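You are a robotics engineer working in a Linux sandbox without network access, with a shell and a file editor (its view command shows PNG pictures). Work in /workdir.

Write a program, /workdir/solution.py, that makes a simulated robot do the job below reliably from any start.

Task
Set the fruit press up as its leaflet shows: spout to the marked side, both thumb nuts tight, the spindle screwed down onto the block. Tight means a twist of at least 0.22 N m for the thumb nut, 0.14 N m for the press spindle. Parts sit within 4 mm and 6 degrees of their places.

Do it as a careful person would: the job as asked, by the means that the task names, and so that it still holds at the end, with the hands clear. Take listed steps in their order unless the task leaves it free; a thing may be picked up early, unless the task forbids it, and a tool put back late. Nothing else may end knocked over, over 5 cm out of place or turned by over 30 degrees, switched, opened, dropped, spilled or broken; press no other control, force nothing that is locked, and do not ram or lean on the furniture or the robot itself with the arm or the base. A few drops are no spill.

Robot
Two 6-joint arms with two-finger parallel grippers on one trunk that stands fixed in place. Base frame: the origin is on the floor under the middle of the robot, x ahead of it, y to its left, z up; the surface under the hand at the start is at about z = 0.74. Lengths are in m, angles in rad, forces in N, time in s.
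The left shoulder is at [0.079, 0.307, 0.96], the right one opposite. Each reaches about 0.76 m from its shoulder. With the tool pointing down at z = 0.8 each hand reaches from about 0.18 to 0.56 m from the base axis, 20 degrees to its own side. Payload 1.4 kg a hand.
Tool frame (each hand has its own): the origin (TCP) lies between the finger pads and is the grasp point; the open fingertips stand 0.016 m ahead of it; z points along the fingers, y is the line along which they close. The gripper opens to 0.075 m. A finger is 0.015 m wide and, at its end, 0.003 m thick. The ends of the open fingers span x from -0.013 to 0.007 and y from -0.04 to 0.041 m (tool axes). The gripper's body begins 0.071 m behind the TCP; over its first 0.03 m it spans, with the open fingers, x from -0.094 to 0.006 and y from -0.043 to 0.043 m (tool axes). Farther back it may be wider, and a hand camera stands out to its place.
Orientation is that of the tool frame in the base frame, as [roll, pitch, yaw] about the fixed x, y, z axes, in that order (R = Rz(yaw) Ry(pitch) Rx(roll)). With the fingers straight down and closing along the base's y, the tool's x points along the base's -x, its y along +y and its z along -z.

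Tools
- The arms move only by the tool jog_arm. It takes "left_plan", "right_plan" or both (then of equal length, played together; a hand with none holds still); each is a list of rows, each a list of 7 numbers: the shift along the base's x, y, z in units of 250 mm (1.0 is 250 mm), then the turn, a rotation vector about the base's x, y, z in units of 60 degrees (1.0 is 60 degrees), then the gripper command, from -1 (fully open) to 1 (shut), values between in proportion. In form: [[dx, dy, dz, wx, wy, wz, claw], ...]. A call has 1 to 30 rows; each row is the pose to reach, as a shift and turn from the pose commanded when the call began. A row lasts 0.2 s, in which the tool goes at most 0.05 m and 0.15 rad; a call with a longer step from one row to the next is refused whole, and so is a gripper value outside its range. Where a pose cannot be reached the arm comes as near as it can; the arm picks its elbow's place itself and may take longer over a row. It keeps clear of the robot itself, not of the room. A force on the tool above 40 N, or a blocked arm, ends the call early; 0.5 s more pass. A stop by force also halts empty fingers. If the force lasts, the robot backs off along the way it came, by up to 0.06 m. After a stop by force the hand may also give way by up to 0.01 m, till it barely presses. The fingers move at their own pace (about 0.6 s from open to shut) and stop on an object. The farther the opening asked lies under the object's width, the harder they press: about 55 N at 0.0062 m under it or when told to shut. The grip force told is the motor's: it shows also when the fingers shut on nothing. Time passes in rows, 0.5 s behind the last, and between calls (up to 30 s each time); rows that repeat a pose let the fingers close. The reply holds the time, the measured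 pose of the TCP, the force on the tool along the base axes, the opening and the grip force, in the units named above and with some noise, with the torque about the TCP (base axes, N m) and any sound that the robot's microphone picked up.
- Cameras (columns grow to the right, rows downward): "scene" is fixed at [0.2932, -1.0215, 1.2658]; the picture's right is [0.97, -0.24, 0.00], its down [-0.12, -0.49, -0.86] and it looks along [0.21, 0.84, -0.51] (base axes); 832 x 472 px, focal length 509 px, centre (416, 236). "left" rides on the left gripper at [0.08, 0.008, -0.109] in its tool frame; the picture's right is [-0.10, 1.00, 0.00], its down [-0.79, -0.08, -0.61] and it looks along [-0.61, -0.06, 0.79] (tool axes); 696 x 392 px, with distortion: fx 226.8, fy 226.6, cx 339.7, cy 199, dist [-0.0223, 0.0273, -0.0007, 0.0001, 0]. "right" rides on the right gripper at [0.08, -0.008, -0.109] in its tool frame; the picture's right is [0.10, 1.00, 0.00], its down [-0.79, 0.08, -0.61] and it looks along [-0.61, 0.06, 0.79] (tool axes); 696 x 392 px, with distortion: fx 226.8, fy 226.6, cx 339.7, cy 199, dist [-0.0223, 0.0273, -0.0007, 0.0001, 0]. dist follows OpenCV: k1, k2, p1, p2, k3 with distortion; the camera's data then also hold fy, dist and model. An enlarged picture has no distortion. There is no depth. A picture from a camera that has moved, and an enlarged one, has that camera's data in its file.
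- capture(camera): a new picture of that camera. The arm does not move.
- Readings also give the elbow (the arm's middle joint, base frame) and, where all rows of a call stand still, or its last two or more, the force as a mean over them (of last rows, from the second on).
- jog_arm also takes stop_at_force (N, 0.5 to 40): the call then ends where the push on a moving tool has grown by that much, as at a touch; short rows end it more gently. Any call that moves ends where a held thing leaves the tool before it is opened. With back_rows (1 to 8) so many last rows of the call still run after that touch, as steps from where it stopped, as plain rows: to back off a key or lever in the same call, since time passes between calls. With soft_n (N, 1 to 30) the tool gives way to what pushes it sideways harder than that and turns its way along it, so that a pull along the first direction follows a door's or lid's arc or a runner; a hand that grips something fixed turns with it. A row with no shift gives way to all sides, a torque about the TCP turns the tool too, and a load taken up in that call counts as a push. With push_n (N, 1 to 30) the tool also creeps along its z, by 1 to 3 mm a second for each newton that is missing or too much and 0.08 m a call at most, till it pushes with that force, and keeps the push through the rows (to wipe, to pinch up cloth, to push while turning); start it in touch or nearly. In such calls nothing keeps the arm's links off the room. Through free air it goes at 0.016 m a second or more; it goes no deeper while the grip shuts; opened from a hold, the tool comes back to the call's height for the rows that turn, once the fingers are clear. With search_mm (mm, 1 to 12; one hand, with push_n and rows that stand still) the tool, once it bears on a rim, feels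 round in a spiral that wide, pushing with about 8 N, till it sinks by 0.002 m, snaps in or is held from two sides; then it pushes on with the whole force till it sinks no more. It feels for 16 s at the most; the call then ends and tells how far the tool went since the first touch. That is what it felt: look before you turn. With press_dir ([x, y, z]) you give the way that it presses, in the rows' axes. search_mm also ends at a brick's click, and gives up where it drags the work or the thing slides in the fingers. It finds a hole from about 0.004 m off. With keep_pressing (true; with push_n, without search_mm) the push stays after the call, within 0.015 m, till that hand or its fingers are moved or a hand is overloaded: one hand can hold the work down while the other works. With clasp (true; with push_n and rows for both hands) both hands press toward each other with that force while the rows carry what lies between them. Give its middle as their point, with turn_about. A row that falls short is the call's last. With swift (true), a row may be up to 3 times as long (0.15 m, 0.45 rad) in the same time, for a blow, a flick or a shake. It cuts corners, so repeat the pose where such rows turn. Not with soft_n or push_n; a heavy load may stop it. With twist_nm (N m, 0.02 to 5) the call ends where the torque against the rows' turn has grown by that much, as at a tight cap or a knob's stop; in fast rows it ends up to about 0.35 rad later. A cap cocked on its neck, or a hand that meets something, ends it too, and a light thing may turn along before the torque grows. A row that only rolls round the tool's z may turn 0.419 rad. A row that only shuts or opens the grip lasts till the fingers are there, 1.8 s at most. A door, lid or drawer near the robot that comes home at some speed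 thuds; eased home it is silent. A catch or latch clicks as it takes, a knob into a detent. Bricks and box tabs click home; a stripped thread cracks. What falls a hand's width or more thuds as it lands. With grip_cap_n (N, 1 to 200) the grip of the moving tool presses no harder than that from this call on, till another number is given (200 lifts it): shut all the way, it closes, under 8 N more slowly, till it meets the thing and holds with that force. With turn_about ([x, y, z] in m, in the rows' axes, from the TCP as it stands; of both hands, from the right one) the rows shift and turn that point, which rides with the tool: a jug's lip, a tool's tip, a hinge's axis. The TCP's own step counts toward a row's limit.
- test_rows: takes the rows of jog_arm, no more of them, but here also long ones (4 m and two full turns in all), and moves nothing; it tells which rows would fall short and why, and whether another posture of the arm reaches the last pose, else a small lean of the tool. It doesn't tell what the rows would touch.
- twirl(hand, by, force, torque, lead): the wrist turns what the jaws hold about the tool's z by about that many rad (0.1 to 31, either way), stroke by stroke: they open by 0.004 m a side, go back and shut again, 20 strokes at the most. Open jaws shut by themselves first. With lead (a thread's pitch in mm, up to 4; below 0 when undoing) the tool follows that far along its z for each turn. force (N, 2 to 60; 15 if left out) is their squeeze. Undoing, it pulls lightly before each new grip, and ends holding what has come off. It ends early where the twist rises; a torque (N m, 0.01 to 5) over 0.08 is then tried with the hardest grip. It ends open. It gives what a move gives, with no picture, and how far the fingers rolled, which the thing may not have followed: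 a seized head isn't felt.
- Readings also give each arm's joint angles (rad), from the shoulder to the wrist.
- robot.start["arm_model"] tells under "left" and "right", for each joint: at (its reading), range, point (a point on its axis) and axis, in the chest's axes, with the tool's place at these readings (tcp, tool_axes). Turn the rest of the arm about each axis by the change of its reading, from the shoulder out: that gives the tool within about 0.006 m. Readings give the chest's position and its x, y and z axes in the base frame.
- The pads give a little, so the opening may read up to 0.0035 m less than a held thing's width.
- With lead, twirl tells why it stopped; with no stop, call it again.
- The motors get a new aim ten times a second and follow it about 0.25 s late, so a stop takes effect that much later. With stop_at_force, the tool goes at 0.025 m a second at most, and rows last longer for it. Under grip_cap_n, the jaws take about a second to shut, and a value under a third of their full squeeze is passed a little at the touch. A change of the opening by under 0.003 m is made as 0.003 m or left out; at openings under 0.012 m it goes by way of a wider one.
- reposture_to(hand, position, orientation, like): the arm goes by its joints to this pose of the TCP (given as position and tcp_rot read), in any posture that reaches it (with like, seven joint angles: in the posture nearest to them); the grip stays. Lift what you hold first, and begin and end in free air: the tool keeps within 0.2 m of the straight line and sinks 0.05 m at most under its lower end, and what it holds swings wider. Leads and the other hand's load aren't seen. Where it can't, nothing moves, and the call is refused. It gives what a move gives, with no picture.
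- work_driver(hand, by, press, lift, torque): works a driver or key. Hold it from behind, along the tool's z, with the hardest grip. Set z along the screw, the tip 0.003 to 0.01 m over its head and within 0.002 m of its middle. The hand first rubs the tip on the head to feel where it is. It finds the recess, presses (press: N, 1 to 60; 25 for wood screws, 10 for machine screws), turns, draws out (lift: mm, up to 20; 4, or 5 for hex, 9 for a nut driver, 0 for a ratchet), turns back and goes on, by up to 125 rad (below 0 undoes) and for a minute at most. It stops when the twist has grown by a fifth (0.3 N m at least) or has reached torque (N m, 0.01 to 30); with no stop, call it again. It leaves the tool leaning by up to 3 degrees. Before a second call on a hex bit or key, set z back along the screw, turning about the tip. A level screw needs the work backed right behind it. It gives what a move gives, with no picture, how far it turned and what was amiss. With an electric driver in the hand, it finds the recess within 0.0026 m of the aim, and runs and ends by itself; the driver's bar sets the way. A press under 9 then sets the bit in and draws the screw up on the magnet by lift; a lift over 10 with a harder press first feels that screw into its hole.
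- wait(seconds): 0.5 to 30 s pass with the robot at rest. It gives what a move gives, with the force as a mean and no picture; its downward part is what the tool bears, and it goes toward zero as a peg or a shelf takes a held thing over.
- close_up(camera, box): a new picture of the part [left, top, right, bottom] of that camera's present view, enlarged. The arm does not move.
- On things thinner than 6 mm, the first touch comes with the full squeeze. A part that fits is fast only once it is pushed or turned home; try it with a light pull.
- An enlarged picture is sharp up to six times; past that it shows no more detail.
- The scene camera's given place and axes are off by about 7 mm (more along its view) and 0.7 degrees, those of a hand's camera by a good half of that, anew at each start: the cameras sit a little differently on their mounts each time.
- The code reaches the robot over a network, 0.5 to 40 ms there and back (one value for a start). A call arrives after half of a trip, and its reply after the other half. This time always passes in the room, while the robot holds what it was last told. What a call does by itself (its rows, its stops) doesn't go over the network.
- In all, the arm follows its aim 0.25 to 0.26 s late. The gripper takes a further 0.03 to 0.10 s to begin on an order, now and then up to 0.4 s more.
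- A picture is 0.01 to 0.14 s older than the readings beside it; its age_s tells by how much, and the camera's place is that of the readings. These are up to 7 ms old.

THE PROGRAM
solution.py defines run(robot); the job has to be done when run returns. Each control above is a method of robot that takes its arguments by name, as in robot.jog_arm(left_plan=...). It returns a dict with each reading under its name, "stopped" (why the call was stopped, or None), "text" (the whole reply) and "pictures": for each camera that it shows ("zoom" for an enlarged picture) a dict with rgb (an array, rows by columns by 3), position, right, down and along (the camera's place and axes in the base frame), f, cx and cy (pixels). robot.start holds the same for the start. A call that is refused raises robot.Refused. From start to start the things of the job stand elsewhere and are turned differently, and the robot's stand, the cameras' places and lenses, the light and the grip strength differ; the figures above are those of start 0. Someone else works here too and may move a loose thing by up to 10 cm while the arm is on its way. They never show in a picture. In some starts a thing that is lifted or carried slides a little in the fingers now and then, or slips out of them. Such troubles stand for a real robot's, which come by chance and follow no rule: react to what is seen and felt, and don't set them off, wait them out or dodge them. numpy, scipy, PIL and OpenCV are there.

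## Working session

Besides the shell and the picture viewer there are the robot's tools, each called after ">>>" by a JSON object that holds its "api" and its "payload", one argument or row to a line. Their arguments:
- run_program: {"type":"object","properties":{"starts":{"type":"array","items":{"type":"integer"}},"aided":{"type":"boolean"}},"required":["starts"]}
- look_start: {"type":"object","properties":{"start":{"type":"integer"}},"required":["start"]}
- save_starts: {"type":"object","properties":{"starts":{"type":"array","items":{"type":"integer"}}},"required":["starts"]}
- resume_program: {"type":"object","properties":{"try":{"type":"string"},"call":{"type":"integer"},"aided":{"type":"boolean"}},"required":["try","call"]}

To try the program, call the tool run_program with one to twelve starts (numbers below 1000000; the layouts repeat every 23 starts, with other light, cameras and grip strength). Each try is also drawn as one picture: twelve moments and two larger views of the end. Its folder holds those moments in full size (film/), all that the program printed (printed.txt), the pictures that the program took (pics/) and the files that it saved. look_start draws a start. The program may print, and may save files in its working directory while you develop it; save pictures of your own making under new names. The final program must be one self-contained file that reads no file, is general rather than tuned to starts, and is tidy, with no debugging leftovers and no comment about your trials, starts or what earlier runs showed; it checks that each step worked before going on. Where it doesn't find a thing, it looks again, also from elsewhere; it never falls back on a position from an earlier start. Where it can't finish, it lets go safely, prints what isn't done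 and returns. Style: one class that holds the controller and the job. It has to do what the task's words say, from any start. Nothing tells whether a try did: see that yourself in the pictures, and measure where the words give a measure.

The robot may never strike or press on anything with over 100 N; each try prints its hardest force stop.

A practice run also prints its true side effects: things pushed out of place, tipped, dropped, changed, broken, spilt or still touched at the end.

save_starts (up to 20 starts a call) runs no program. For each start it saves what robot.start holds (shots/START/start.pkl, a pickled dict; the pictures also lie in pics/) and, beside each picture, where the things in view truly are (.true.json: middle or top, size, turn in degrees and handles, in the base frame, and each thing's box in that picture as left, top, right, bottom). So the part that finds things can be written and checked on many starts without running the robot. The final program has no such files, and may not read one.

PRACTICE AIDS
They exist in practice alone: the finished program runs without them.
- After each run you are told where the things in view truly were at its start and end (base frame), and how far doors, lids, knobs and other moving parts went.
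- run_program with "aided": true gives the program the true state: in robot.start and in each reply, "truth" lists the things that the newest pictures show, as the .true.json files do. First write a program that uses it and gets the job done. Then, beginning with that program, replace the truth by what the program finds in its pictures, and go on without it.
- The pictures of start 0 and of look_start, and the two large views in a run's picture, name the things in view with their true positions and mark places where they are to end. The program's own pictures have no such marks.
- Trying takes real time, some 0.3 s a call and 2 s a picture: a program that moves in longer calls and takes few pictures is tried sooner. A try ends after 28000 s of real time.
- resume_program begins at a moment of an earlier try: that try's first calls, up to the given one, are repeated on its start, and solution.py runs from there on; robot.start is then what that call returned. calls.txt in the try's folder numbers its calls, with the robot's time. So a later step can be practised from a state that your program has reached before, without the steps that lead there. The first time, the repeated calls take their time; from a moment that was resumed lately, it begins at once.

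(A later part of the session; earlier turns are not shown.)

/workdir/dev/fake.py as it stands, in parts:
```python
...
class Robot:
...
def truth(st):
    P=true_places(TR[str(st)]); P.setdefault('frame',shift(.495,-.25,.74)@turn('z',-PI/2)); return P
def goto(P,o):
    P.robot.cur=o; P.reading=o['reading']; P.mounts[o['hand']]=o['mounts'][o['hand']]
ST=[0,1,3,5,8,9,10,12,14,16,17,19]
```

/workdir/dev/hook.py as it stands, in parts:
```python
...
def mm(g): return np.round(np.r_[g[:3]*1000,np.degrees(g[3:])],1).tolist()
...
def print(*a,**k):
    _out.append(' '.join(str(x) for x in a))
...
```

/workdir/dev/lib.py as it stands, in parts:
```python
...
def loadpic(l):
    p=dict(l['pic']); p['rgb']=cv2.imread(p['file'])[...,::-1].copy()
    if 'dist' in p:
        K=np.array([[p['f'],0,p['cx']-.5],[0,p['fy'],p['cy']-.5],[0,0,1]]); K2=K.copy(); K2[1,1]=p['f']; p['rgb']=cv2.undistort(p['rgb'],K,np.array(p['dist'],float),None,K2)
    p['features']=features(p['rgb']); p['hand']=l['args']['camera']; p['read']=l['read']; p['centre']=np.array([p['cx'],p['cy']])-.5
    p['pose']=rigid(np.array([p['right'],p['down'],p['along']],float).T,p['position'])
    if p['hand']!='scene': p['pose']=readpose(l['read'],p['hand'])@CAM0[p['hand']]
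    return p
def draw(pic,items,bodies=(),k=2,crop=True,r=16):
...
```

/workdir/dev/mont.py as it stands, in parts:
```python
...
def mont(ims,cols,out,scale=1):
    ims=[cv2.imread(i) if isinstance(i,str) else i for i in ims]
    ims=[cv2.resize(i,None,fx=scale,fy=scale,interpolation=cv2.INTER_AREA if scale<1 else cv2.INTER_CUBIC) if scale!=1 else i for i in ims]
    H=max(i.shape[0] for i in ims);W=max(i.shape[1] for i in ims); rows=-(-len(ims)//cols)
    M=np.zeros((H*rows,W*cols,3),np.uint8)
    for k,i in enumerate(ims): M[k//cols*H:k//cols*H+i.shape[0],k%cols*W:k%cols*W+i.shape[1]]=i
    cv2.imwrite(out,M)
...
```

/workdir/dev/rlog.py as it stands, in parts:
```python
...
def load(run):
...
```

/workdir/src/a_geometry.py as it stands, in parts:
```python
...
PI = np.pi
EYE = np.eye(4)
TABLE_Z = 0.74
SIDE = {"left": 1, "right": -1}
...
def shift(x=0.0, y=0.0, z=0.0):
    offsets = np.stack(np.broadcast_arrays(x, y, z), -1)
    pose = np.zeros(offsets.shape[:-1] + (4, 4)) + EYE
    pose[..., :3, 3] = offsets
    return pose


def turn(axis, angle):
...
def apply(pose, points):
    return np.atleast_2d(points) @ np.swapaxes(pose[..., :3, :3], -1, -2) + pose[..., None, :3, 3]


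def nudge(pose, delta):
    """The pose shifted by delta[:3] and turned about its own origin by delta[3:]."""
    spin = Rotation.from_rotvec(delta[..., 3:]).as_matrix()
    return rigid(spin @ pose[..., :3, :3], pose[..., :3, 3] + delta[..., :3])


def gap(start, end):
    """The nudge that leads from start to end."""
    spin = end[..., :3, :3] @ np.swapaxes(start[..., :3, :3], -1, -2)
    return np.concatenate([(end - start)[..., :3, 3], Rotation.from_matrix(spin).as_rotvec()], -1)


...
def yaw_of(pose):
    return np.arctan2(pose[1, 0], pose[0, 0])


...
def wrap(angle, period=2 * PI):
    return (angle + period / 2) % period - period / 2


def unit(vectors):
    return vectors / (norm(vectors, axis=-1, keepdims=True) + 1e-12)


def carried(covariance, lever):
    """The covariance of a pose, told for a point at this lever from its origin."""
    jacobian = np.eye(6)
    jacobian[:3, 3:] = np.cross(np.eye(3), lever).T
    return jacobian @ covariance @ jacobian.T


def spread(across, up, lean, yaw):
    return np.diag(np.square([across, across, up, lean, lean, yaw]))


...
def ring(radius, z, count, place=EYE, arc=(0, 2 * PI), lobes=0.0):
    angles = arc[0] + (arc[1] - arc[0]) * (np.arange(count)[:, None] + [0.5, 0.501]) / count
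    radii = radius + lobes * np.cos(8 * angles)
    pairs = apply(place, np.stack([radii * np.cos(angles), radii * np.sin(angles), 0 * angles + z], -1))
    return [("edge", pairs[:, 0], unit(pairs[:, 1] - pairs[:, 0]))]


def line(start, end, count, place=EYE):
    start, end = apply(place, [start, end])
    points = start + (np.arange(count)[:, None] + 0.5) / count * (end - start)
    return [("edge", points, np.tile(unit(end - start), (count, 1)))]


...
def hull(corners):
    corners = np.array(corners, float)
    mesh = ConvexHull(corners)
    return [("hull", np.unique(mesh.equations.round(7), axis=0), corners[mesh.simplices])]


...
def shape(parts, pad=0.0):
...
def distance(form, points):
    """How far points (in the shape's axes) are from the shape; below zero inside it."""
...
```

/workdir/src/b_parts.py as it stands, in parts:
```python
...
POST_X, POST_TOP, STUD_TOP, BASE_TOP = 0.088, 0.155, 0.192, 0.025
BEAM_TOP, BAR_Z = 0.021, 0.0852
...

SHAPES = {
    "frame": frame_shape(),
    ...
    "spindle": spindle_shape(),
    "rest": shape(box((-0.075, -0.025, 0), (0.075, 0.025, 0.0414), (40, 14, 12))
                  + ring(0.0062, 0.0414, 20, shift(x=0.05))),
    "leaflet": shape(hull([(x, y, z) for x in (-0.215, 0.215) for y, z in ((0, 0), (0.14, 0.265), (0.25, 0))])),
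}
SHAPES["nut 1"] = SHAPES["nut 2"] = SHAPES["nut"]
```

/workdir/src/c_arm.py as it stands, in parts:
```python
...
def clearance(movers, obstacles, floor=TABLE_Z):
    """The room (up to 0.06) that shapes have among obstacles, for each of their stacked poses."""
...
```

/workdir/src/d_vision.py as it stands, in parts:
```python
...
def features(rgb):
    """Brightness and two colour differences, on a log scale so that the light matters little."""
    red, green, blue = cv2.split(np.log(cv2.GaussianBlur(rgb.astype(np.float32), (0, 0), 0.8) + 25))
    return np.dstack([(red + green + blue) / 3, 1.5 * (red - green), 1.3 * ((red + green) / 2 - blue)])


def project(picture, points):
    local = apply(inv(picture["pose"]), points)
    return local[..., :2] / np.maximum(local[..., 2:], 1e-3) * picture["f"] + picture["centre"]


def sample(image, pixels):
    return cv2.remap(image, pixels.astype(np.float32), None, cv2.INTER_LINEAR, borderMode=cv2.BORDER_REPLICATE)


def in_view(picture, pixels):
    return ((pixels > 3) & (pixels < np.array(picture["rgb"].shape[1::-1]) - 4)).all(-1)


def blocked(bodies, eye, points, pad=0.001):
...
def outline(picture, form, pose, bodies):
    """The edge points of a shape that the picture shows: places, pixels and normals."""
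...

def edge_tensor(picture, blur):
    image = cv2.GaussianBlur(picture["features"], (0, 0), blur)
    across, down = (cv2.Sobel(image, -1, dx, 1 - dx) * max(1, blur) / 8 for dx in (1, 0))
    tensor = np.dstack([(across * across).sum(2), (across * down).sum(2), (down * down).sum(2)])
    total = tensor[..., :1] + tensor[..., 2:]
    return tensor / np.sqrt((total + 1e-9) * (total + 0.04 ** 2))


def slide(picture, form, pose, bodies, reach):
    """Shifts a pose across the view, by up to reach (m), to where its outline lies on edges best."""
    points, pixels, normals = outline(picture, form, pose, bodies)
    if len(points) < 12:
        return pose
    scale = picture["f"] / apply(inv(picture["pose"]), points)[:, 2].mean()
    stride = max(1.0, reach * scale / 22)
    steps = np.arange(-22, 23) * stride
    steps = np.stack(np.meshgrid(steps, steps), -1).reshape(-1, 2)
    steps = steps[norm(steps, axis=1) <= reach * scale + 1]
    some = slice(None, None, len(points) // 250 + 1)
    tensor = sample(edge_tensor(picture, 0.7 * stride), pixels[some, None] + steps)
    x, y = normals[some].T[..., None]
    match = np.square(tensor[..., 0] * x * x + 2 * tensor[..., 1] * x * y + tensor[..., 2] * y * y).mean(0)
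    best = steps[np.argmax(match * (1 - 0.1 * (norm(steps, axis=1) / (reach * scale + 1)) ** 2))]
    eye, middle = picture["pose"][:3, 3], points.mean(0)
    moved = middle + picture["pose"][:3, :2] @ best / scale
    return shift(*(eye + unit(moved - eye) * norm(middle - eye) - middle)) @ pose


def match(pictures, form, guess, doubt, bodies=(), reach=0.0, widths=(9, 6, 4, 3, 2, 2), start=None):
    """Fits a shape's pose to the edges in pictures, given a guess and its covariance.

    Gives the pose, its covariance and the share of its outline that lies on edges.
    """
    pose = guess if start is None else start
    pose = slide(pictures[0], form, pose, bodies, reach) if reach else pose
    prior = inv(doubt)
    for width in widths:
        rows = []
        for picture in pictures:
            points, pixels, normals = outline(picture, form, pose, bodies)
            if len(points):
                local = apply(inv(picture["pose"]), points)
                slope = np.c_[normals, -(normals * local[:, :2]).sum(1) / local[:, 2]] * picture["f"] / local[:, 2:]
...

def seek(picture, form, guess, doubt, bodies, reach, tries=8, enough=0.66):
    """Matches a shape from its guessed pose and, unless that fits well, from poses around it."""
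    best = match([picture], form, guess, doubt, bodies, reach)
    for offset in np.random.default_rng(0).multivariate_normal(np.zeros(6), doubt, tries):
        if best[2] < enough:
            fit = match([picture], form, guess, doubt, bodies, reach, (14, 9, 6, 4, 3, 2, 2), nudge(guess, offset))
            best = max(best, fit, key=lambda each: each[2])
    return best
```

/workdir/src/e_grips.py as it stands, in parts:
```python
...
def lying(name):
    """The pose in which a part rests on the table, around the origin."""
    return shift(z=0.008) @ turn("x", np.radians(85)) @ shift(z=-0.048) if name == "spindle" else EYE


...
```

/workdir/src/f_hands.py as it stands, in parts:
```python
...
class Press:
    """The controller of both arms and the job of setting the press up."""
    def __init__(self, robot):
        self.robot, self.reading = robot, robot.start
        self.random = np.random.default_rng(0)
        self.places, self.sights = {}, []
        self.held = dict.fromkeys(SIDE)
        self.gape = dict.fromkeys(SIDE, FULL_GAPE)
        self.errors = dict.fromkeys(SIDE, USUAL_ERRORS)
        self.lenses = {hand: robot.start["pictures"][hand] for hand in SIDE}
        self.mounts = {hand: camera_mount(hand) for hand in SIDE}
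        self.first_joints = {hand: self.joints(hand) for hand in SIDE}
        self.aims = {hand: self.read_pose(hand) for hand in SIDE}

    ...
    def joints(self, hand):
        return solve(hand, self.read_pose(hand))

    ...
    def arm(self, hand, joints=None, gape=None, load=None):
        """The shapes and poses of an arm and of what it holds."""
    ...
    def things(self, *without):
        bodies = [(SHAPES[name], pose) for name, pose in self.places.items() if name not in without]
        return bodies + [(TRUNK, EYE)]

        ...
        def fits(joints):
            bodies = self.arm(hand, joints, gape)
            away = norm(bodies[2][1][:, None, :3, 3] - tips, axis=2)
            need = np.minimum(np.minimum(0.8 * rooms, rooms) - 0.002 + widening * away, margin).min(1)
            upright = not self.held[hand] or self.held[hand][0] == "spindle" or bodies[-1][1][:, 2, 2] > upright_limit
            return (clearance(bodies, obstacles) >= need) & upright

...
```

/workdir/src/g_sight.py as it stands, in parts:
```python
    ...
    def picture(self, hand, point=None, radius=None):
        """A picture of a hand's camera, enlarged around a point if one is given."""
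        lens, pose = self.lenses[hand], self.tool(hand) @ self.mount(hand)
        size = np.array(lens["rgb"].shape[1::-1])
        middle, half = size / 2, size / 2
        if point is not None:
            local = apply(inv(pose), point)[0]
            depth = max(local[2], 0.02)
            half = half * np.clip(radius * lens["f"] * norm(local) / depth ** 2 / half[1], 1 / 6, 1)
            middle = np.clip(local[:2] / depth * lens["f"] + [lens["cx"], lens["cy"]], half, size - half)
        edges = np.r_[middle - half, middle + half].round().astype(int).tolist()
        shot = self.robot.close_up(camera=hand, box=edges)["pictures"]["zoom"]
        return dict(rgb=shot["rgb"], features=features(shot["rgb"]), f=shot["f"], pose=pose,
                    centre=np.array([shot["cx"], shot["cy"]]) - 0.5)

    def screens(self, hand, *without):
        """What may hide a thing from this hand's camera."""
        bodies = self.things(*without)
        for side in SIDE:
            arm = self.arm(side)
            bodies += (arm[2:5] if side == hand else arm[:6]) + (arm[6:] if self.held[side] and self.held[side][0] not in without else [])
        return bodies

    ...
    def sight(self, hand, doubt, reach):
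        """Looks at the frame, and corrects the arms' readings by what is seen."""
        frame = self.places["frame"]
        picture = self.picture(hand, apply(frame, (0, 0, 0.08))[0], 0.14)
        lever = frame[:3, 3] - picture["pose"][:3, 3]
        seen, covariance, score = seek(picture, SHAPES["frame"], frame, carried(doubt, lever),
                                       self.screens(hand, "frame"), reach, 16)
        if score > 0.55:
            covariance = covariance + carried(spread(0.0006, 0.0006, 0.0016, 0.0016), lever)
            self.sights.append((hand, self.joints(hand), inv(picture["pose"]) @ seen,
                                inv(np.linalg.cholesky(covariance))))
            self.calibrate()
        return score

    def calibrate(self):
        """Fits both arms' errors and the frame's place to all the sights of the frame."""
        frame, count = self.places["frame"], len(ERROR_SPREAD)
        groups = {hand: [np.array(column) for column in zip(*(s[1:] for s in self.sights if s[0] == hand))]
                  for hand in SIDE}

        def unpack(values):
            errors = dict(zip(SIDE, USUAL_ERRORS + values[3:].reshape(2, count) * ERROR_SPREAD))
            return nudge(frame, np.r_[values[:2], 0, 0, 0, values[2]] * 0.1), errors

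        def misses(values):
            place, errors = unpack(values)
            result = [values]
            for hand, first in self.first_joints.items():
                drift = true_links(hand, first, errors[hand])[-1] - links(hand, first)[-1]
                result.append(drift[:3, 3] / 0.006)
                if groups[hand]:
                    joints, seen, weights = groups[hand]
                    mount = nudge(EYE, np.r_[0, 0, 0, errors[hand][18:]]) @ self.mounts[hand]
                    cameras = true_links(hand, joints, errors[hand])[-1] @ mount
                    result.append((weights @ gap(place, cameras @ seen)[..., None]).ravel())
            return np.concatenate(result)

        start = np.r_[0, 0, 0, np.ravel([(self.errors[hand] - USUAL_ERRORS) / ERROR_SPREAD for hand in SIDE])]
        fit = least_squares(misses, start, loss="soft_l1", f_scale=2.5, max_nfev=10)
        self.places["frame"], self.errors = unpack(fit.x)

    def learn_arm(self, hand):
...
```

```bash
cd /workdir; python - <<'P'
import re
def sub(f,a,b,c=1):
    s=open(f).read(); assert a in s,(f,a); open(f,'w').write(s.replace(a,b) if c==0 else s.replace(a,b,c))
f='src/d_vision.py'
sub(f,'''def edge_tensor(picture, blur):
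    image = cv2.GaussianBlur(picture["features"], (0, 0), blur)
    across, down = (cv2.Sobel(image, -1, dx, 1 - dx) * max(1, blur) / 8 for dx in (1, 0))
    tensor = np.dstack([(across * across).sum(2), (across * down).sum(2), (down * down).sum(2)])
    total = tensor[..., :1] + tensor[..., 2:]
    return tensor / np.sqrt((total + 1e-9) * (total + 0.04 ** 2))
''','''def edge_tensor(picture, blur):
    """The direction and clearness of the edges at each pixel."""
    if blur not in picture["tensors"]:
        image = cv2.GaussianBlur(picture["features"], (0, 0), blur)
        across, down = (cv2.Sobel(image, -1, dx, 1 - dx) * max(1, blur) / 8 for dx in (1, 0))
        tensor = np.dstack([(across * across).sum(2), (across * down).sum(2), (down * down).sum(2)])
        total = tensor[..., :1] + tensor[..., 2:]
        picture["tensors"][blur] = tensor / np.sqrt((total + 1e-9) * (total + 0.04 ** 2))
    return picture["tensors"][blur]
''')
sub(f,'''to where its outline lies on edges best."""
    points, pixels, normals = outline(picture, form, pose, bodies)
    if len(points) < 12:
        return pose
''','''to where its outline lies on edges best. Also tells how well."""
    points, pixels, normals = outline(picture, form, pose, bodies)
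    if len(points) < 12:
        return pose, 0.0
''')
sub(f,'edge_tensor(picture, 0.7 * stride)','edge_tensor(picture, 0.35 * round(2 * stride))')
sub(f,'''    match = np.square(tensor[..., 0] * x * x + 2 * tensor[..., 1] * x * y + tensor[..., 2] * y * y).mean(0)
    best = steps[np.argmax(match * (1 - 0.1 * (norm(steps, axis=1) / (reach * scale + 1)) ** 2))]
''','''    fits = np.square(tensor[..., 0] * x * x + 2 * tensor[..., 1] * x * y + tensor[..., 2] * y * y).mean(0)
    best = steps[np.argmax(fits * (1 - 0.1 * (norm(steps, axis=1) / (reach * scale + 1)) ** 2))]
''')
sub(f,"- middle)) @ pose\n","- middle)) @ pose, fits.max()\n")
sub(f,"pose = slide(pictures[0], form, pose, bodies, reach) if reach else pose","pose = slide(pictures[0], form, pose, bodies, reach)[0] if reach else pose")
sub(f,"\n\n\n\ndef seek","\n\ndef seek")
open(f,'a').write('''

def recognise(picture, form, guesses, doubt, bodies, reach, finalists=4):
    """Matches a shape from those of many guessed poses whose outlines fit best."""
    slid = [(*slide(picture, form, guess, bodies, reach), guess) for guess in guesses]
    slid = sorted(slid, key=lambda each: each[1])[-finalists:]
    return max((match([picture], form, guess, doubt, bodies, 0, (14, 9, 6, 4, 3, 2, 2), pose) for pose, _, guess in slid),
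               key=lambda fit: fit[2])


def patches(picture, spots, seen, tone, size):
    """Of a grid of spots, those where the picture shows a patch of this tone and size (in cells); the clearest first."""
    colours = sample(picture["features"], project(picture, spots))
    tolerance = np.array([0.2, 0.05, 0.05]) + 0.2 * np.abs(tone)
    likeness = np.exp(-0.5 * np.square((colours - picture["wood"] - tone) / tolerance).sum(2)) * seen
    contrast = cv2.GaussianBlur(likeness, (0, 0), size) - cv2.GaussianBlur(likeness, (0, 0), 2 * size)
    peaks = (contrast > 0.03) & (contrast == cv2.dilate(contrast, np.ones((int(size) * 2 + 1,) * 2)))
    return spots[peaks][np.argsort(-contrast[peaks])], -np.sort(-contrast[peaks])
''')
sub('src/g_sight.py','f=shot["f"], pose=pose,','tensors={}, f=shot["f"], pose=pose,')
sub('src/b_parts.py','''    "leaflet": shape(hull([(x, y, z) for x in (-0.215, 0.215) for y, z in ((0, 0), (0.14, 0.265), (0.25, 0))])),
''','''    "leaflet": leaflet_shape(),
''')
sub('src/b_parts.py','''SHAPES = {''','''def leaflet_shape():
    page = np.array([(-0.21, 0, 0), (0.21, 0, 0), (0.21, 0.13, 0.267), (-0.21, 0.13, 0.267)])
    edges = [line(page[index - 1], page[index], count)[0] for index, count in enumerate((40, 70, 40, 30))]
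    return shape(hull([*page, (-0.21, 0.25, 0), (0.21, 0.25, 0)]) + edges)


SHAPES = {''')
sub('dev/lib.py',"p['features']=features(p['rgb']); p['hand']=","p['tensors']={}; p['features']=features(p['rgb']); p['hand']=",0)
P
cat > dev/c4.py <<'P'
from fake import *
# leaflet fit and label view
ims=[]; ls=[]
for st in ST:
    P=Press(Robot(st)); T=truth(st); P.places=dict(T); F=T['frame']; best=None
    for j,o in enumerate(P.robot.looks):
        if j%7 not in (0,1,2,3): continue
        goto(P,o); h=o['hand']; z=P.picture(h,apply(F,(0,0,.08))[0],.22)
        seen,_,sc=seek(z,SHAPES['frame'],F,carried(spread(.012,.012,.08,.06),F[:3,3]-z['pose'][:3,3]),[],.1,25,.66)
        if sc<.6: continue
        z['pose']=F@inv(seen)@z['pose']
        if j in (0,7):
            x,zz=np.meshgrid(np.linspace(-.12,.12,240),np.linspace(.03,0,30)); pts=apply(F,np.stack([x,0*x-.079,zz],-1)); ls.append(sample(z['rgb'],project(z,pts))[...,::-1])
        pic=P.picture(h); pic['pose']=F@inv(seen)@pic['pose']; B=[(f,F@inv(seen)@p) for f,p in P.arm(h)[2:5]]+P.things()
        G=np.array([F@shift(0,y)@turn('z',a) for y in (.22,.3) for a in np.linspace(-.3,.3,13)])
        r=recognise(pic,SHAPES['leaflet'],G,spread(.1,.003,.01,.2),B,.15)
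        if best is None or r[2]>best[0]: best=(r[2],r[0],draw(pic,[(SHAPES['leaflet'],r[0])],B,k=1,crop=False)[::-1,::-1])
        print(st,j,round(r[2],2),mm(gap(EYE,inv(F)@r[0]))) if st in (0,5,12) else 0
    print(st,'best',round(best[0],2),mm(gap(EYE,inv(F)@best[1]))); ims.append(best[2][:330].copy())
mont(ims,3,'/tmp/m.png',.7); mont(ls,4,'/tmp/m2.png',1.3)
P
cd dev; time OMP_NUM_THREADS=1 python c4.py
```

```text
0 0 0.72 [68.6, 236.6, 1.6, -0.2, -0.2, 3.0]
0 1 0.82 [72.7, 237.8, 0.1, -0.2, -0.1, 3.3]
0 2 0.88 [67.6, 240.0, 0.1, -0.1, -0.1, 4.1]
0 3 0.66 [65.2, 233.7, 3.1, -0.3, -0.4, 2.7]
0 7 0.84 [69.3, 234.0, 3.1, 0.1, -0.0, 3.3]
0 8 0.8 [68.6, 234.2, 1.6, -0.2, -0.3, 3.3]
0 9 0.82 [67.4, 235.5, 0.5, -0.4, -0.2, 2.5]
0 10 0.88 [68.7, 233.1, 2.6, -0.0, -0.0, 3.0]
0 best 0.88 [67.6, 240.0, 0.1, -0.1, -0.1, 4.1]
1 best 0.91 [115.2, 225.4, 0.1, -0.1, -0.1, 1.4]
3 best 0.77 [140.1, 244.1, 1.5, -0.5, 0.3, 16.1]
5 0 0.81 [-38.6, 220.3, 3.7, -0.1, 0.5, 2.4]
5 1 0.74 [-30.6, 218.5, -0.0, -0.2, -0.2, 4.8]
5 2 0.76 [-36.7, 220.6, 2.7, -0.2, -0.6, 2.0]
5 3 0.77 [-34.5, 224.6, 0.7, -0.1, -0.2, 1.5]
5 7 0.57 [-28.4, 225.5, 1.9, 0.1, -0.2, -2.6]
5 9 0.62 [-37.4, 220.0, 2.5, -0.2, 0.2, 1.4]
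5 best 0.81 [-38.6, 220.3, 3.7, -0.1, 0.5, 2.4]
8 best 0.86 [23.3, 207.7, 1.1, -0.2, -0.4, -6.0]
9 best 0.92 [-34.8, 210.4, -0.1, -0.0, -0.0, -2.2]
10 best 0.89 [7.2, 219.7, 2.2, 0.0, 0.2, 1.7]
12 0 0.7 [107.3, 232.0, 2.3, -0.3, -0.3, 0.5]
12 1 0.75 [105.2, 231.0, 1.9, -0.4, -0.4, 0.7]
12 2 0.66 [72.2, 174.5, 0.1, -0.1, -0.1, 4.8]
12 3 0.61 [107.5, 232.1, 2.6, -0.5, -0.7, 0.2]
12 7 0.49 [0.8, 111.0, 0.1, 0.0, -0.0, -1.8]
12 8 0.66 [-0.5, 231.1, 1.5, 0.1, 0.1, -0.0]
12 9 0.8 [110.2, 230.2, 2.2, -0.2, -0.3, 0.3]
12 10 0.84 [111.8, 232.7, 1.1, -0.4, -0.1, -0.3]
12 best 0.84 [111.8, 232.7, 1.1, -0.4, -0.1, -0.3]
14 best 0.94 [8.3, 271.5, -0.0, -0.0, -0.1, 6.5]
16 best 0.94 [-0.0, 220.0, -0.0, 0.0, 0.0, -5.7]
17 best 0.91 [-12.4, 244.4, 1.4, -0.0, 0.1, 8.8]
19 best 0.94 [82.9, 243.7, -0.1, -0.1, 0.0, -10.6]
real	0m54.557s
user	0m53.431s
sys	0m2.380s
```

View /tmp/m.png

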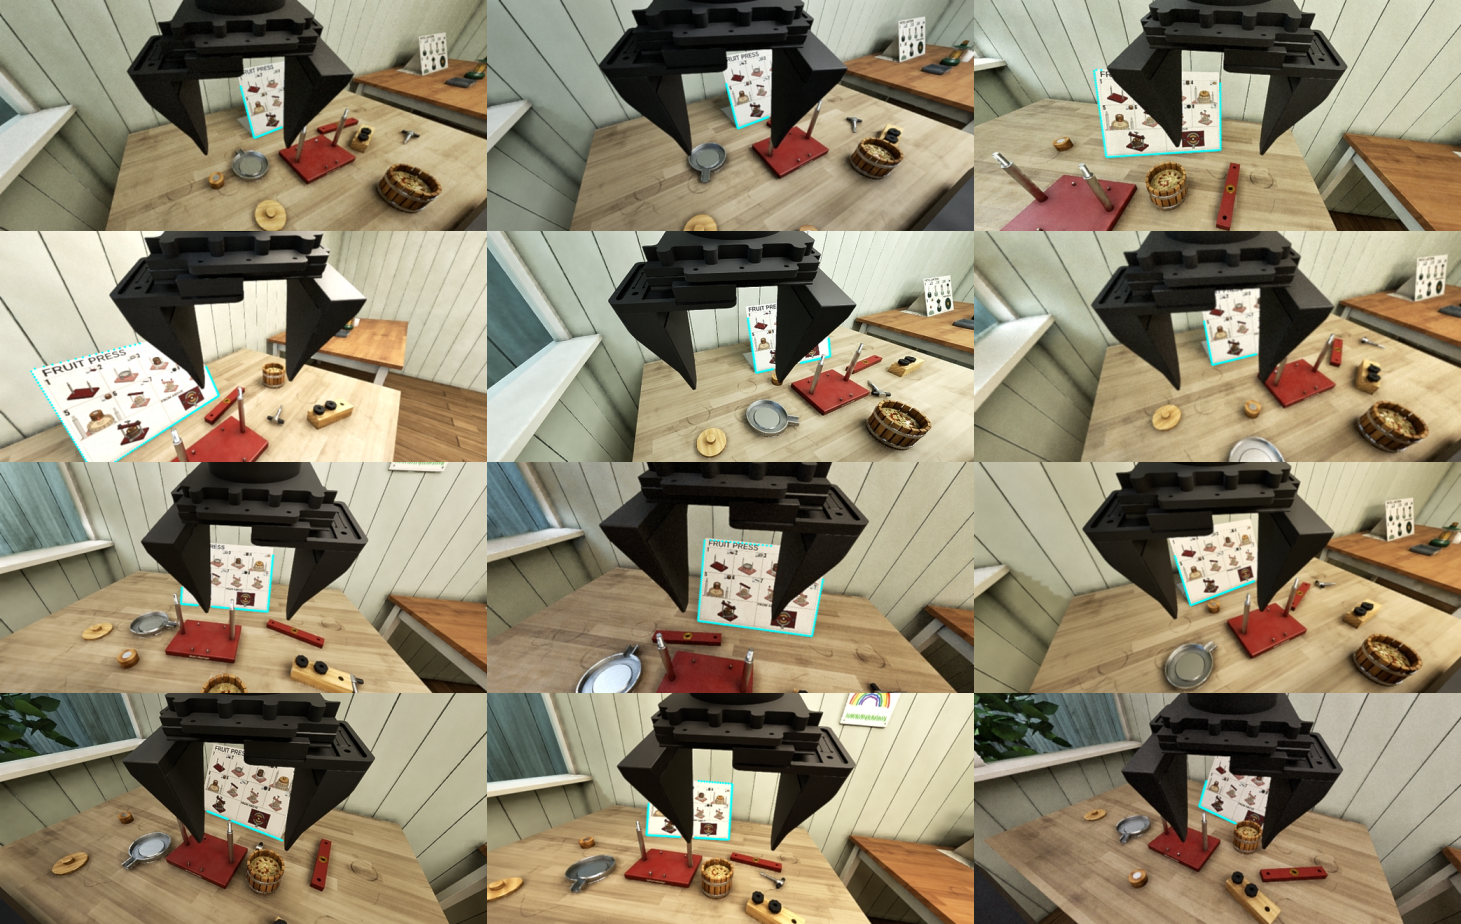

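View /tmp/m2.png

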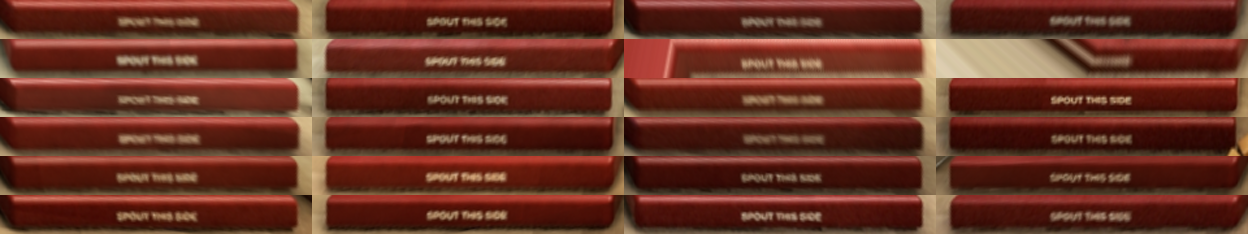

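```bash
cd /workdir; python - <<'P'
def sub(f,a,b,c=1):
    s=open(f).read(); assert a in s,(f,a); open(f,'w').write(s.replace(a,b) if c==0 else s.replace(a,b,c))
f='src/d_vision.py'
s=open(f).read(); s=s[:s.index('def patches')]+'''def patches(colours, seen, tone, size):
    """The cells of a map that are the middles of patches of this tone and size; the clearest first."""
    tolerance = np.array([0.2, 0.05, 0.05]) + 0.2 * np.abs(tone)
    likeness = np.exp(-0.5 * np.square((colours - tone) / tolerance).sum(2)) * seen
    contrast = cv2.GaussianBlur(likeness, (0, 0), size) - cv2.GaussianBlur(likeness, (0, 0), 2 * size)
    peaks = (contrast > 0.02) & seen & (contrast == cv2.dilate(contrast, np.ones((int(size) * 2 + 1,) * 2)))
    return sorted(zip(*np.nonzero(peaks)), key=lambda cell: -contrast[cell])


def lettering(picture, frame):
    """How much brighter the middle of the frame's near face is than its ends."""
    x, z = np.meshgrid(np.linspace(-0.07, 0.07, 141), np.linspace(0.009, 0.018, 10))
    face = sample(picture["features"], project(picture, apply(frame, np.stack([x, 0 * x - 0.079, z], -1))))[..., 0]
    return (face[:, 42:99].mean(1) - np.median(np.c_[face[:, :35], face[:, -35:]], axis=1)).max()


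# What things look like: their tone against the table's wood, the point in the middle of that patch,
# its size, and the turn after which they look the same. Big things come first, as they hide the small ones.

RED, BLACK = (-0.6, 1.08, 0.37), (-1.0, -0.13, -0.27)
LOOKS = {
    "frame": (RED, (0, 0, 0.02), 0.05, PI),
    "leaflet": ((0.25, -0.13, -0.28), (0, 0.02, 0.04), 0.08, PI),
    "basket": ((-0.38, 0.18, 0.33), (0, 0, 0.045), 0.035, 0),
    "pan": ((-0.17, -0.19, -0.32), (0, 0, 0.01), 0.035, 2 * PI),
    "beam": (RED, (0, 0, 0.015), 0.05, PI),
    "plate": ((0.05, 0.08, 0.26), (0, 0, 0.012), 0.025, 0),
    "block": ((-0.25, 0.24, 0.4), (0, 0, 0.016), 0.018, 0),
    "rest": ((0.1, 0.04, 0.22), (0, 0, 0.028), 0.035, PI),
    "nut 1": (BLACK, (0, 0, 0.014), 0.011, PI / 4),
    "nut 2": (BLACK, (0, 0, 0.014), 0.011, PI / 4),
    "spindle": (BLACK, (0, 0, BAR_Z), 0.014, 2 * PI),
}
CELL = 0.005
TABLE_MAP = np.stack(np.meshgrid(np.arange(-0.7, 0.7, CELL), np.arange(-0.36, 0.45, CELL), 0.0), -1)[:, :, 0]
LOOKOUTS = [(0, -0.5, 1.7), (-0.35, 0, 1.35), (0, 0.3, 1.0), (0.5, 0, 1.6), (-0.35, 0, 1.6), (-0.7, -0.5, 1.7), (0.9, -0.5, 1.7)]


def standing(name, point):
    """The poses, one for each turn, in which a thing has the middle of its patch at a point."""
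    _, anchor, _, period = LOOKS[name]
    count = int(period * SHAPES[name]["radius"] / 0.008) + 1
    yaws = np.arctan2(point[1], point[0]) - PI / 2 + period * (np.arange(count) / count - 0.5)
    return shift(*point) @ turn("z", yaws) @ shift(*-apply(lying(name), anchor)[0]) @ lying(name)
'''
open(f,'w').write(s)
sub('src/b_parts.py','''(40, 14, 12))
                  + ring(0.0062, 0.0414, 20, shift(x=0.05))),''','''(40, 14, 12))),''')
open('src/h_find.py','w').write('''    # Finding.

    def spots(self, hand, picture, name):
        """Points over the table at which a picture shows a patch of a thing's colour."""
        tone, anchor, size, _ = LOOKS[name]
        eye, ground = picture["pose"][:3, 3], apply(self.bench, TABLE_MAP.reshape(-1, 3))
        for support, top in (("frame", BASE_TOP), ("rest", 0.0414)):
            if support in self.places:
                ground[distance(SHAPES[support], apply(inv(self.places[support]), ground) + [0, 0, 0.01]) < 0, 2] += top
        points = ground + [0, 0, apply(lying(name), anchor)[0, 2]]
        behind = eye + (points - eye) * ((ground[:, 2:] + 0.007 - eye[2]) / (points[:, 2:] - eye[2]))
        pixels = project(picture, points)
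        seen = in_view(picture, pixels)
        seen[seen] = ~blocked(self.screens(hand), eye, behind[seen], 0.005)
        if seen.sum() < 300:
            return []
        colours = sample(picture["features"], pixels.reshape(*TABLE_MAP.shape[:2], 2))
        seen, points = seen.reshape(colours.shape[:2]), points.reshape(colours.shape)
        return [points[cell] for cell in patches(colours - np.median(colours[seen], 0), seen, tone, size / CELL)]

    def fits_in(self, name, pose):
        """Whether a thing could stand at a pose without being inside another."""
        return clearance([(SHAPES[name], pose)], self.things(name), 0) > -0.009

    def scan(self, hand, names):
        """Looks for things in all that a hand's camera sees from where it is."""
        overview = self.picture(hand)
        for name in names:
            form, reach, best = SHAPES[name], 0.015 + 1.3 * LOOKS[name][2], 0.55
            bodies = self.screens(hand)
            for point in self.spots(hand, overview, name)[:3]:
                picture = self.picture(hand, point, 1.2 * form["radius"] + reach)
                doubt = spread(reach, 0.005, 0.05 if name == "spindle" else 0.01, 0.2)
                pose, _, score = recognise(picture, form, standing(name, point), doubt, bodies, reach)
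                share = shown(picture, form, pose, bodies)
                self.note("scan", hand, name, point, pose, score, share)
                if score > best and share > 0.55 and self.fits_in(name, pose):
                    self.places[name], best = pose, score
                if best > 0.7:
                    break

    def spot_frame(self, hand):
        """Looks for the frame with a camera that may point well off its readings. Tells whether it was seen."""
        self.places.pop("frame", None)
        for point in self.spots(hand, self.picture(hand), "frame")[:2]:
            picture = self.picture(hand, point + [0, 0, 0.05], 0.2)
            eye = picture["pose"][:3, 3]
            guesses = []
            for error in np.linspace(-0.2, 0.2, 7):
                tip = nudge(shift(*eye), np.r_[0, 0, 0, error * unit(np.cross(point - eye, (0, 0, 1)))]) @ shift(*-eye)
                ray = apply(tip, point)[0] - eye
                guesses.extend(inv(tip) @ standing("frame", eye + ray * (point - eye)[2] / min(ray[2], -0.05)))
            bodies = self.screens(hand)
            seen, covariance, score = recognise(picture, SHAPES["frame"], guesses, spread(0.05, 0.05, 0.06, 0.1), bodies, 0.06, 10)
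            share = shown(picture, SHAPES["frame"], seen, bodies)
            self.note("scan", hand, "frame", point, seen, score, share)
            if score > 0.62 and share > 0.8:
                self.last=(seen,picture)
                return True
        return False
''')
open(f,'a').write('''

def shown(picture, form, pose, bodies):
    """The share of a shape's outline that lies in the picture and isn't hidden by other bodies."""
    whole = dict(picture, centre=np.array(picture["rgb"].shape[1::-1]) / 2, f=1.0)
    return len(outline(picture, form, pose, bodies)[0]) / max(len(outline(whole, form, pose, [])[0]), 1)
''')
sub('src/f_hands.py','''        self.held = dict.fromkeys(SIDE)
''','''        self.bench = shift(0.5, 0, TABLE_Z) @ turn("z", -PI / 2)
        self.held = dict.fromkeys(SIDE)
''')
P
cat > dev/c5.py <<'P'
from fake import *
for st in map(int,sys.argv[1:]):
    P=Press(Robot(st)); T=truth(st); F=T['frame']; out=[]; t=time.time()
    def note(w,h,n,pt,pose,sc,sh):
        g=gap(F,pose); out.append(f'{j}:{sc:.2f}/{sh:.2f}/{norm(g[:3])*100:.0f}cm/{np.degrees(norm(g[3:])):.0f}')
    P.note=note
    for j,o in enumerate(P.robot.looks):
        if j%7 not in (0,1,2): continue
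        goto(P,o); ok=P.spot_frame(o['hand']); out.append('OK' if ok else '--')
    print(st,*out,round(time.time()-t),flush=True)
P
cd dev; (OMP_NUM_THREADS=1 python c5.py 0 1 3 5 8 9 > /tmp/a.txt &  OMP_NUM_THREADS=1 python c5.py 10 12 14 16 17 19 >/tmp/b.txt; wait); cat /tmp/a.txt /tmp/b.txt
```

```text
0 0:0.84/1.00/2cm/2 OK 1:0.78/0.98/3cm/2 OK 2:0.83/0.89/2cm/2 OK 7:0.79/1.00/1cm/2 OK 8:0.84/1.00/2cm/2 OK 9:0.82/0.97/2cm/2 OK 35
1 0:0.78/1.00/6cm/5 OK 1:0.79/1.00/7cm/6 OK 2:0.84/0.71/5cm/5 -- 7:0.70/1.00/2cm/2 OK 8:0.69/1.00/1cm/2 OK 9:0.70/0.93/1cm/2 OK 35
3 0:0.74/1.00/2cm/2 OK 1:0.75/1.00/2cm/2 OK 2:0.78/0.90/2cm/2 OK 7:0.79/1.00/6cm/6 OK 8:0.78/1.00/7cm/6 OK 9:0.33/0.99/23cm/98 9:0.25/0.78/33cm/84 -- 39
5 0:0.80/0.93/1cm/2 OK 1:0.56/0.42/2cm/7 -- 2:0.81/0.47/1cm/2 2:0.23/0.81/22cm/11 -- 7:0.35/1.00/26cm/84 7:0.63/0.57/8cm/6 -- 8:0.79/0.54/3cm/3 8:0.35/1.00/40cm/84 -- 9:0.77/1.00/3cm/3 OK 50
8 0:0.81/1.00/4cm/3 OK 1:0.84/0.88/3cm/3 OK 2:0.80/1.00/3cm/3 OK 7:0.83/0.89/1cm/1 OK 8:0.81/1.00/2cm/2 OK 9:0.82/1.00/1cm/1 OK 35
9 0:0.82/1.00/4cm/9 OK 1:0.71/0.77/10cm/9 1:0.74/0.79/10cm/9 -- 2:0.79/0.77/6cm/9 2:0.43/1.00/107cm/29 -- 7:0.83/1.00/2cm/5 OK 8:0.86/1.00/1cm/5 OK 9:0.84/0.96/1cm/5 OK 47
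10 0:0.82/1.00/0cm/1 OK 1:0.76/1.00/1cm/1 OK 2:0.81/0.86/1cm/1 OK 7:0.77/1.00/4cm/4 OK 8:0.81/0.96/3cm/4 OK 9:0.82/0.95/3cm/4 OK 36
12 0:0.84/1.00/3cm/3 OK 1:0.84/0.75/3cm/3 -- 2:0.82/1.00/2cm/3 OK 7:0.81/0.92/4cm/5 OK 8:0.82/1.00/3cm/5 OK 9:0.81/1.00/3cm/5 OK 34
14 0:0.84/1.00/1cm/2 OK 1:0.82/1.00/3cm/3 OK 2:0.78/0.97/2cm/3 OK 7:0.79/0.94/2cm/2 OK 8:0.80/1.00/1cm/2 OK 9:0.77/0.85/1cm/2 OK 33
16 0:0.82/1.00/0cm/1 OK 1:0.84/0.93/1cm/1 OK 2:0.81/1.00/1cm/1 OK 7:0.79/1.00/4cm/5 OK 8:0.79/0.94/6cm/6 OK 9:0.78/0.81/4cm/5 OK 32
17 0:0.80/1.00/1cm/1 OK 1:0.83/0.83/2cm/2 OK 2:0.86/0.81/1cm/1 OK 7:0.79/0.85/1cm/3 OK 8:0.78/1.00/3cm/3 OK 9:0.81/0.85/1cm/4 OK 34
19 0:0.81/0.91/3cm/3 OK 1:0.84/1.00/2cm/3 OK 2:0.87/0.84/2cm/3 OK 7:0.78/1.00/4cm/4 OK 8:0.75/0.99/4cm/4 OK 9:0.81/0.78/3cm/3 9:0.34/0.97/34cm/32 -- 39
```

```bash
cd /workdir; python - <<'P'
def sub(f,a,b,c=1):
    s=open(f).read(); assert a in s,(f,a); open(f,'w').write(s.replace(a,b) if c==0 else s.replace(a,b,c))
f='src/h_find.py'
sub(f,'if support in self.places:','if support in self.places and support != name:')
sub(f,'~blocked(self.screens(hand), eye, behind','~blocked(self.screens(hand, name), eye, behind')
sub(f,'''        self.places.pop("frame", None)
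''','')
sub(f,'''            bodies = self.screens(hand)
            seen, cov''','''            bodies = self.screens(hand, "frame")
            seen, cov''')
sub(f,'''            if score > 0.62 and share > 0.8:
                self.last=(seen,picture)
                return True
        return False
''','''            if score > 0.6 and share > 0.7:
                self.places.setdefault("frame", shift(*seen[:2, 3], TABLE_Z) @ turn("z", yaw_of(seen)))
                self.add_sight(hand, picture, seen, covariance)
                return True
        return False
''')
f='src/g_sight.py'
sub(f,'''        if score > 0.55:
            covariance = covariance + carried(spread(0.0006, 0.0006, 0.0016, 0.0016), lever)
            self.sights.append((hand, self.joints(hand), inv(picture["pose"]) @ seen,
                                inv(np.linalg.cholesky(covariance))))
            self.calibrate()
        return score
''','''        self.note("sight", hand, score)
        if score > 0.58:
            self.add_sight(hand, picture, seen, covariance)
        return score > 0.58

    def add_sight(self, hand, picture, seen, covariance):
        covariance = covariance + carried(spread(0.0006, 0.0006, 0.0016, 0.0016), (seen - picture["pose"])[:3, 3])
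        self.sights.append((hand, self.joints(hand), inv(picture["pose"]) @ seen, inv(np.linalg.cholesky(covariance))))
        self.calibrate()
''')
sub(f,'''        self.places["frame"], self.errors = unpack(fit.x)
''','''        self.bench, self.errors = unpack(fit.x)
        self.places["frame"] = self.bench
''')
P
cat > dev/c6.py <<'P'
from fake import *
def prepared(st):
    P=Press(Robot(st)); T=truth(st); fn=f'/tmp/cal{st}.pkl'
    if os.path.exists(fn): P.places,P.errors,P.bench=pickle.load(open(fn,'rb')); return P,T
    done=set()
    for o in P.robot.looks:
        goto(P,o); h=o['hand']
        if h not in done and P.spot_frame(h): done.add(h)
    for o in P.robot.looks:
        goto(P,o); h=o['hand']; pic=P.picture(h)
        if shown(pic,SHAPES['frame'],P.bench,P.screens(h,'frame'))>.7: P.sight(h,spread(.008,.008,.02,.02),.03)
    pickle.dump((P.places,P.errors,P.bench),open(fn,'wb')); return P,T
if __name__=='__main__':
  for st in map(int,sys.argv[1:]):
    P,T=prepared(st); D=P.bench@inv(T['frame']); T={k:D@v for k,v in T.items()}; t=time.time(); out=[]; rec=[]
    def err(n,pose):
        if n=='leaflet': return 0,0
        g=min((gap(v,pose) for k,v in T.items() if k[:3]==n[:3]),key=lambda g:norm(g[:3]))
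        return norm(g[:3])*1000,(abs(np.degrees(wrap(g[5],LOOKS[n][3]))) if LOOKS[n][3]>1 else 0)
    def note(w,h,n,pt,pose,sc,sh): rec.append((st,j,n,sc,sh,*err(n,pose),bool(P.fits_in(n,pose))))
    P.note=note; L=P.robot.looks; when={}
    for j in [k+7*s for k in range(7) for s in (0,1)]:
        miss=[n for n in LOOKS if n not in P.places]
        if not miss: break
        goto(P,L[j]); P.scan(L[j]['hand'],miss)
        for n in miss:
            if n in P.places: when[n]=j
    print(st,*[f'{n}@{when[n]}:%.0f/%.0f'%err(n,P.places[n]) if n in when else n+':MISSING' for n in list(LOOKS)[1:]],round(time.time()-t),P.robot.n,flush=True)
    pickle.dump(rec,open(f'/tmp/rec{st}.pkl','wb'))
P
cd dev; rm -f /tmp/cal*.pkl; cat > par.sh <<'P'
(OMP_NUM_THREADS=1 python $1 0 1 3 5 8 9 > /tmp/a.txt 2>&1 &  OMP_NUM_THREADS=1 python $1 10 12 14 16 17 19 >/tmp/b.txt 2>&1; wait); cat /tmp/a.txt /tmp/b.txt
P
bash par.sh c6.py
```

```text
0 leaflet@0:0/0 basket@7:2/0 pan@0:1/0 beam@0:8/1 plate@0:2/0 block@0:6/0 rest@0:2/0 nut 1@0:15/0 nut 2@0:6/0 spindle@7:5/1 11 60
1 leaflet@0:0/0 basket@0:3/0 pan@0:2/0 beam@0:6/0 plate@0:2/0 block@0:2/0 rest@7:2/0 nut 1@7:7/0 nut 2@7:7/0 spindle@0:7/0 10 55
3 leaflet@0:0/0 basket@0:1/0 pan@0:3/0 beam@0:10/1 plate@7:4/0 block@7:10/0 rest@0:1/0 nut 1@0:8/0 nut 2@7:2/0 spindle@7:6/0 13 66
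5 leaflet@0:0/0 basket@7:8/0 pan@8:6/0 beam@0:4/0 plate:MISSING block@5:1/0 rest@0:3/1 nut 1@0:8/0 nut 2@0:6/0 spindle@0:5/1 17 132
8 leaflet@0:0/0 basket@7:2/0 pan@0:2/1 beam@0:3/0 plate@0:2/0 block@0:4/0 rest@7:2/0 nut 1@7:8/0 nut 2@7:9/0 spindle@0:4/1 9 58
9 leaflet@0:0/0 basket@1:2/0 pan@0:2/6 beam@0:7/0 plate@7:3/0 block@0:5/0 rest@7:1/1 nut 1@7:2/0 nut 2@7:2/0 spindle@7:3/2 11 68
10 leaflet@0:0/0 basket@7:2/0 pan@0:1/0 beam@0:8/1 plate@0:2/0 block@0:2/0 rest@7:2/0 nut 1@7:5/0 nut 2@7:5/0 spindle@7:1/1 11 61
12 leaflet@0:0/0 basket@7:2/0 pan@0:3/0 beam@0:7/0 plate@0:5/0 block@0:1/0 rest@0:513/70 nut 1:MISSING nut 2:MISSING spindle@7:9/0 18 137
14 leaflet@0:0/0 basket@1:1/0 pan@0:1/0 beam@0:3/0 plate@0:2/0 block@7:9/0 rest@1:2/0 nut 1@2:9/0 nut 2@2:8/0 spindle@0:9/2 15 90
16 leaflet@0:0/0 basket@0:3/0 pan@0:1/0 beam@0:3/0 plate@0:2/0 block@0:6/0 rest@7:1/0 nut 1@7:3/0 nut 2@7:3/0 spindle@1:3/2 12 60
17 leaflet@7:0/0 basket@0:2/0 pan@0:2/0 beam@0:5/0 plate@0:2/0 block@0:2/0 rest@2:3/0 nut 1@2:12/0 nut 2@2:15/0 spindle@2:9/2 24 99
19 leaflet@0:0/0 basket@0:3/0 pan@0:4/1 beam@0:3/0 plate@0:3/0 block@7:2/0 rest@0:4/0 nut 1@0:10/0 nut 2@0:11/0 spindle@0:3/1 10 55
```

```bash
cd /workdir/dev; python - <<'P'
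import pickle,glob,numpy as np
R=sum((pickle.load(open(f,'rb')) for f in glob.glob('/tmp/rec*.pkl')),[])
for n in ('leaf','bask','pan','beam','plat','bloc','rest','nut','spin'):
    r=[x for x in R if x[2].startswith(n) and x[4]>.55 and x[7]]
    print(n,'right',np.sort([x[3] for x in r if x[5]<20]).round(2),'wrong',[(x[0],x[1],round(x[3],2),round(x[4],2),round(x[5])) for x in sorted(r,key=lambda x:-x[3]) if x[5]>=20][:4])
P
```

```text
leaf right [0.32 0.35 0.36 0.4  0.4  0.42 0.45 0.46 0.46 0.47 0.47 0.47 0.49 0.5
 0.5  0.51 0.6  0.6  0.61 0.63 0.68 0.69 0.7  0.71 0.71 0.72 0.72 0.73
 0.82] wrong []
bask right [0.56 0.61 0.62 0.66 0.7  0.7  0.71 0.73 0.74 0.76 0.78 0.79 0.82] wrong [(0, 0, np.float64(0.33), 0.9, 228), (5, 0, np.float64(0.25), 1.0, 523), (19, 0, np.float64(0.25), 1.0, 212), (12, 0, np.float64(0.24), 0.56, 92)]
pan right [0.59 0.61 0.65 0.7  0.71 0.72 0.73 0.73 0.73 0.75 0.75 0.76] wrong [(9, 0, np.float64(0.36), 0.59, 1249), (3, 0, np.float64(0.27), 1.0, 1200), (19, 0, np.float64(0.23), 0.69, 492), (19, 0, np.float64(0.21), 0.94, 696)]
beam right [0.79 0.83 0.84 0.84 0.85 0.86 0.87 0.89 0.89 0.91 0.93 0.93] wrong [(12, 0, np.float64(0.48), 1.0, 226), (1, 0, np.float64(0.48), 1.0, 281), (8, 0, np.float64(0.47), 1.0, 351), (19, 0, np.float64(0.46), 1.0, 422)]
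plat right [0.49 0.53 0.55 0.62 0.63 0.64 0.66 0.67 0.67 0.67 0.71 0.72 0.74] wrong [(14, 0, np.float64(0.36), 0.62, 831), (5, 0, np.float64(0.32), 0.91, 857), (0, 0, np.float64(0.26), 1.0, 585), (19, 0, np.float64(0.26), 1.0, 843)]
bloc right [0.54 0.58 0.66 0.67 0.67 0.7  0.73 0.76 0.79 0.8  0.83 0.85 0.86] wrong [(12, 0, np.float64(0.37), 1.0, 496), (5, 0, np.float64(0.37), 1.0, 792), (16, 0, np.float64(0.37), 0.84, 816), (14, 0, np.float64(0.36), 1.0, 505)]
rest right [0.6  0.61 0.66 0.72 0.73 0.73 0.77 0.79 0.79 0.79 0.81] wrong [(12, 0, np.float64(0.59), 0.64, 513), (17, 7, np.float64(0.54), 1.0, 523), (17, 8, np.float64(0.52), 1.0, 531), (17, 1, np.float64(0.48), 0.61, 214)]
nut right [0.55 0.55 0.59 0.59 0.62 0.63 0.64 0.67 0.67 0.68 0.69 0.71 0.73 0.76
 0.76 0.77 0.77 0.77 0.78 0.78 0.81 0.82 0.83 0.84 0.85 0.86] wrong [(17, 8, np.float64(0.45), 1.0, 523), (17, 8, np.float64(0.45), 1.0, 523), (12, 2, np.float64(0.44), 1.0, 68), (12, 2, np.float64(0.44), 1.0, 68)]
spin right [0.62 0.64 0.64 0.65 0.66 0.67 0.69 0.69 0.71 0.72 0.72 0.73] wrong [(16, 0, np.float64(0.42), 0.84, 237), (17, 0, np.float64(0.41), 1.0, 202), (12, 0, np.float64(0.4), 0.64, 115), (16, 0, np.float64(0.38), 0.95, 317)]
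```

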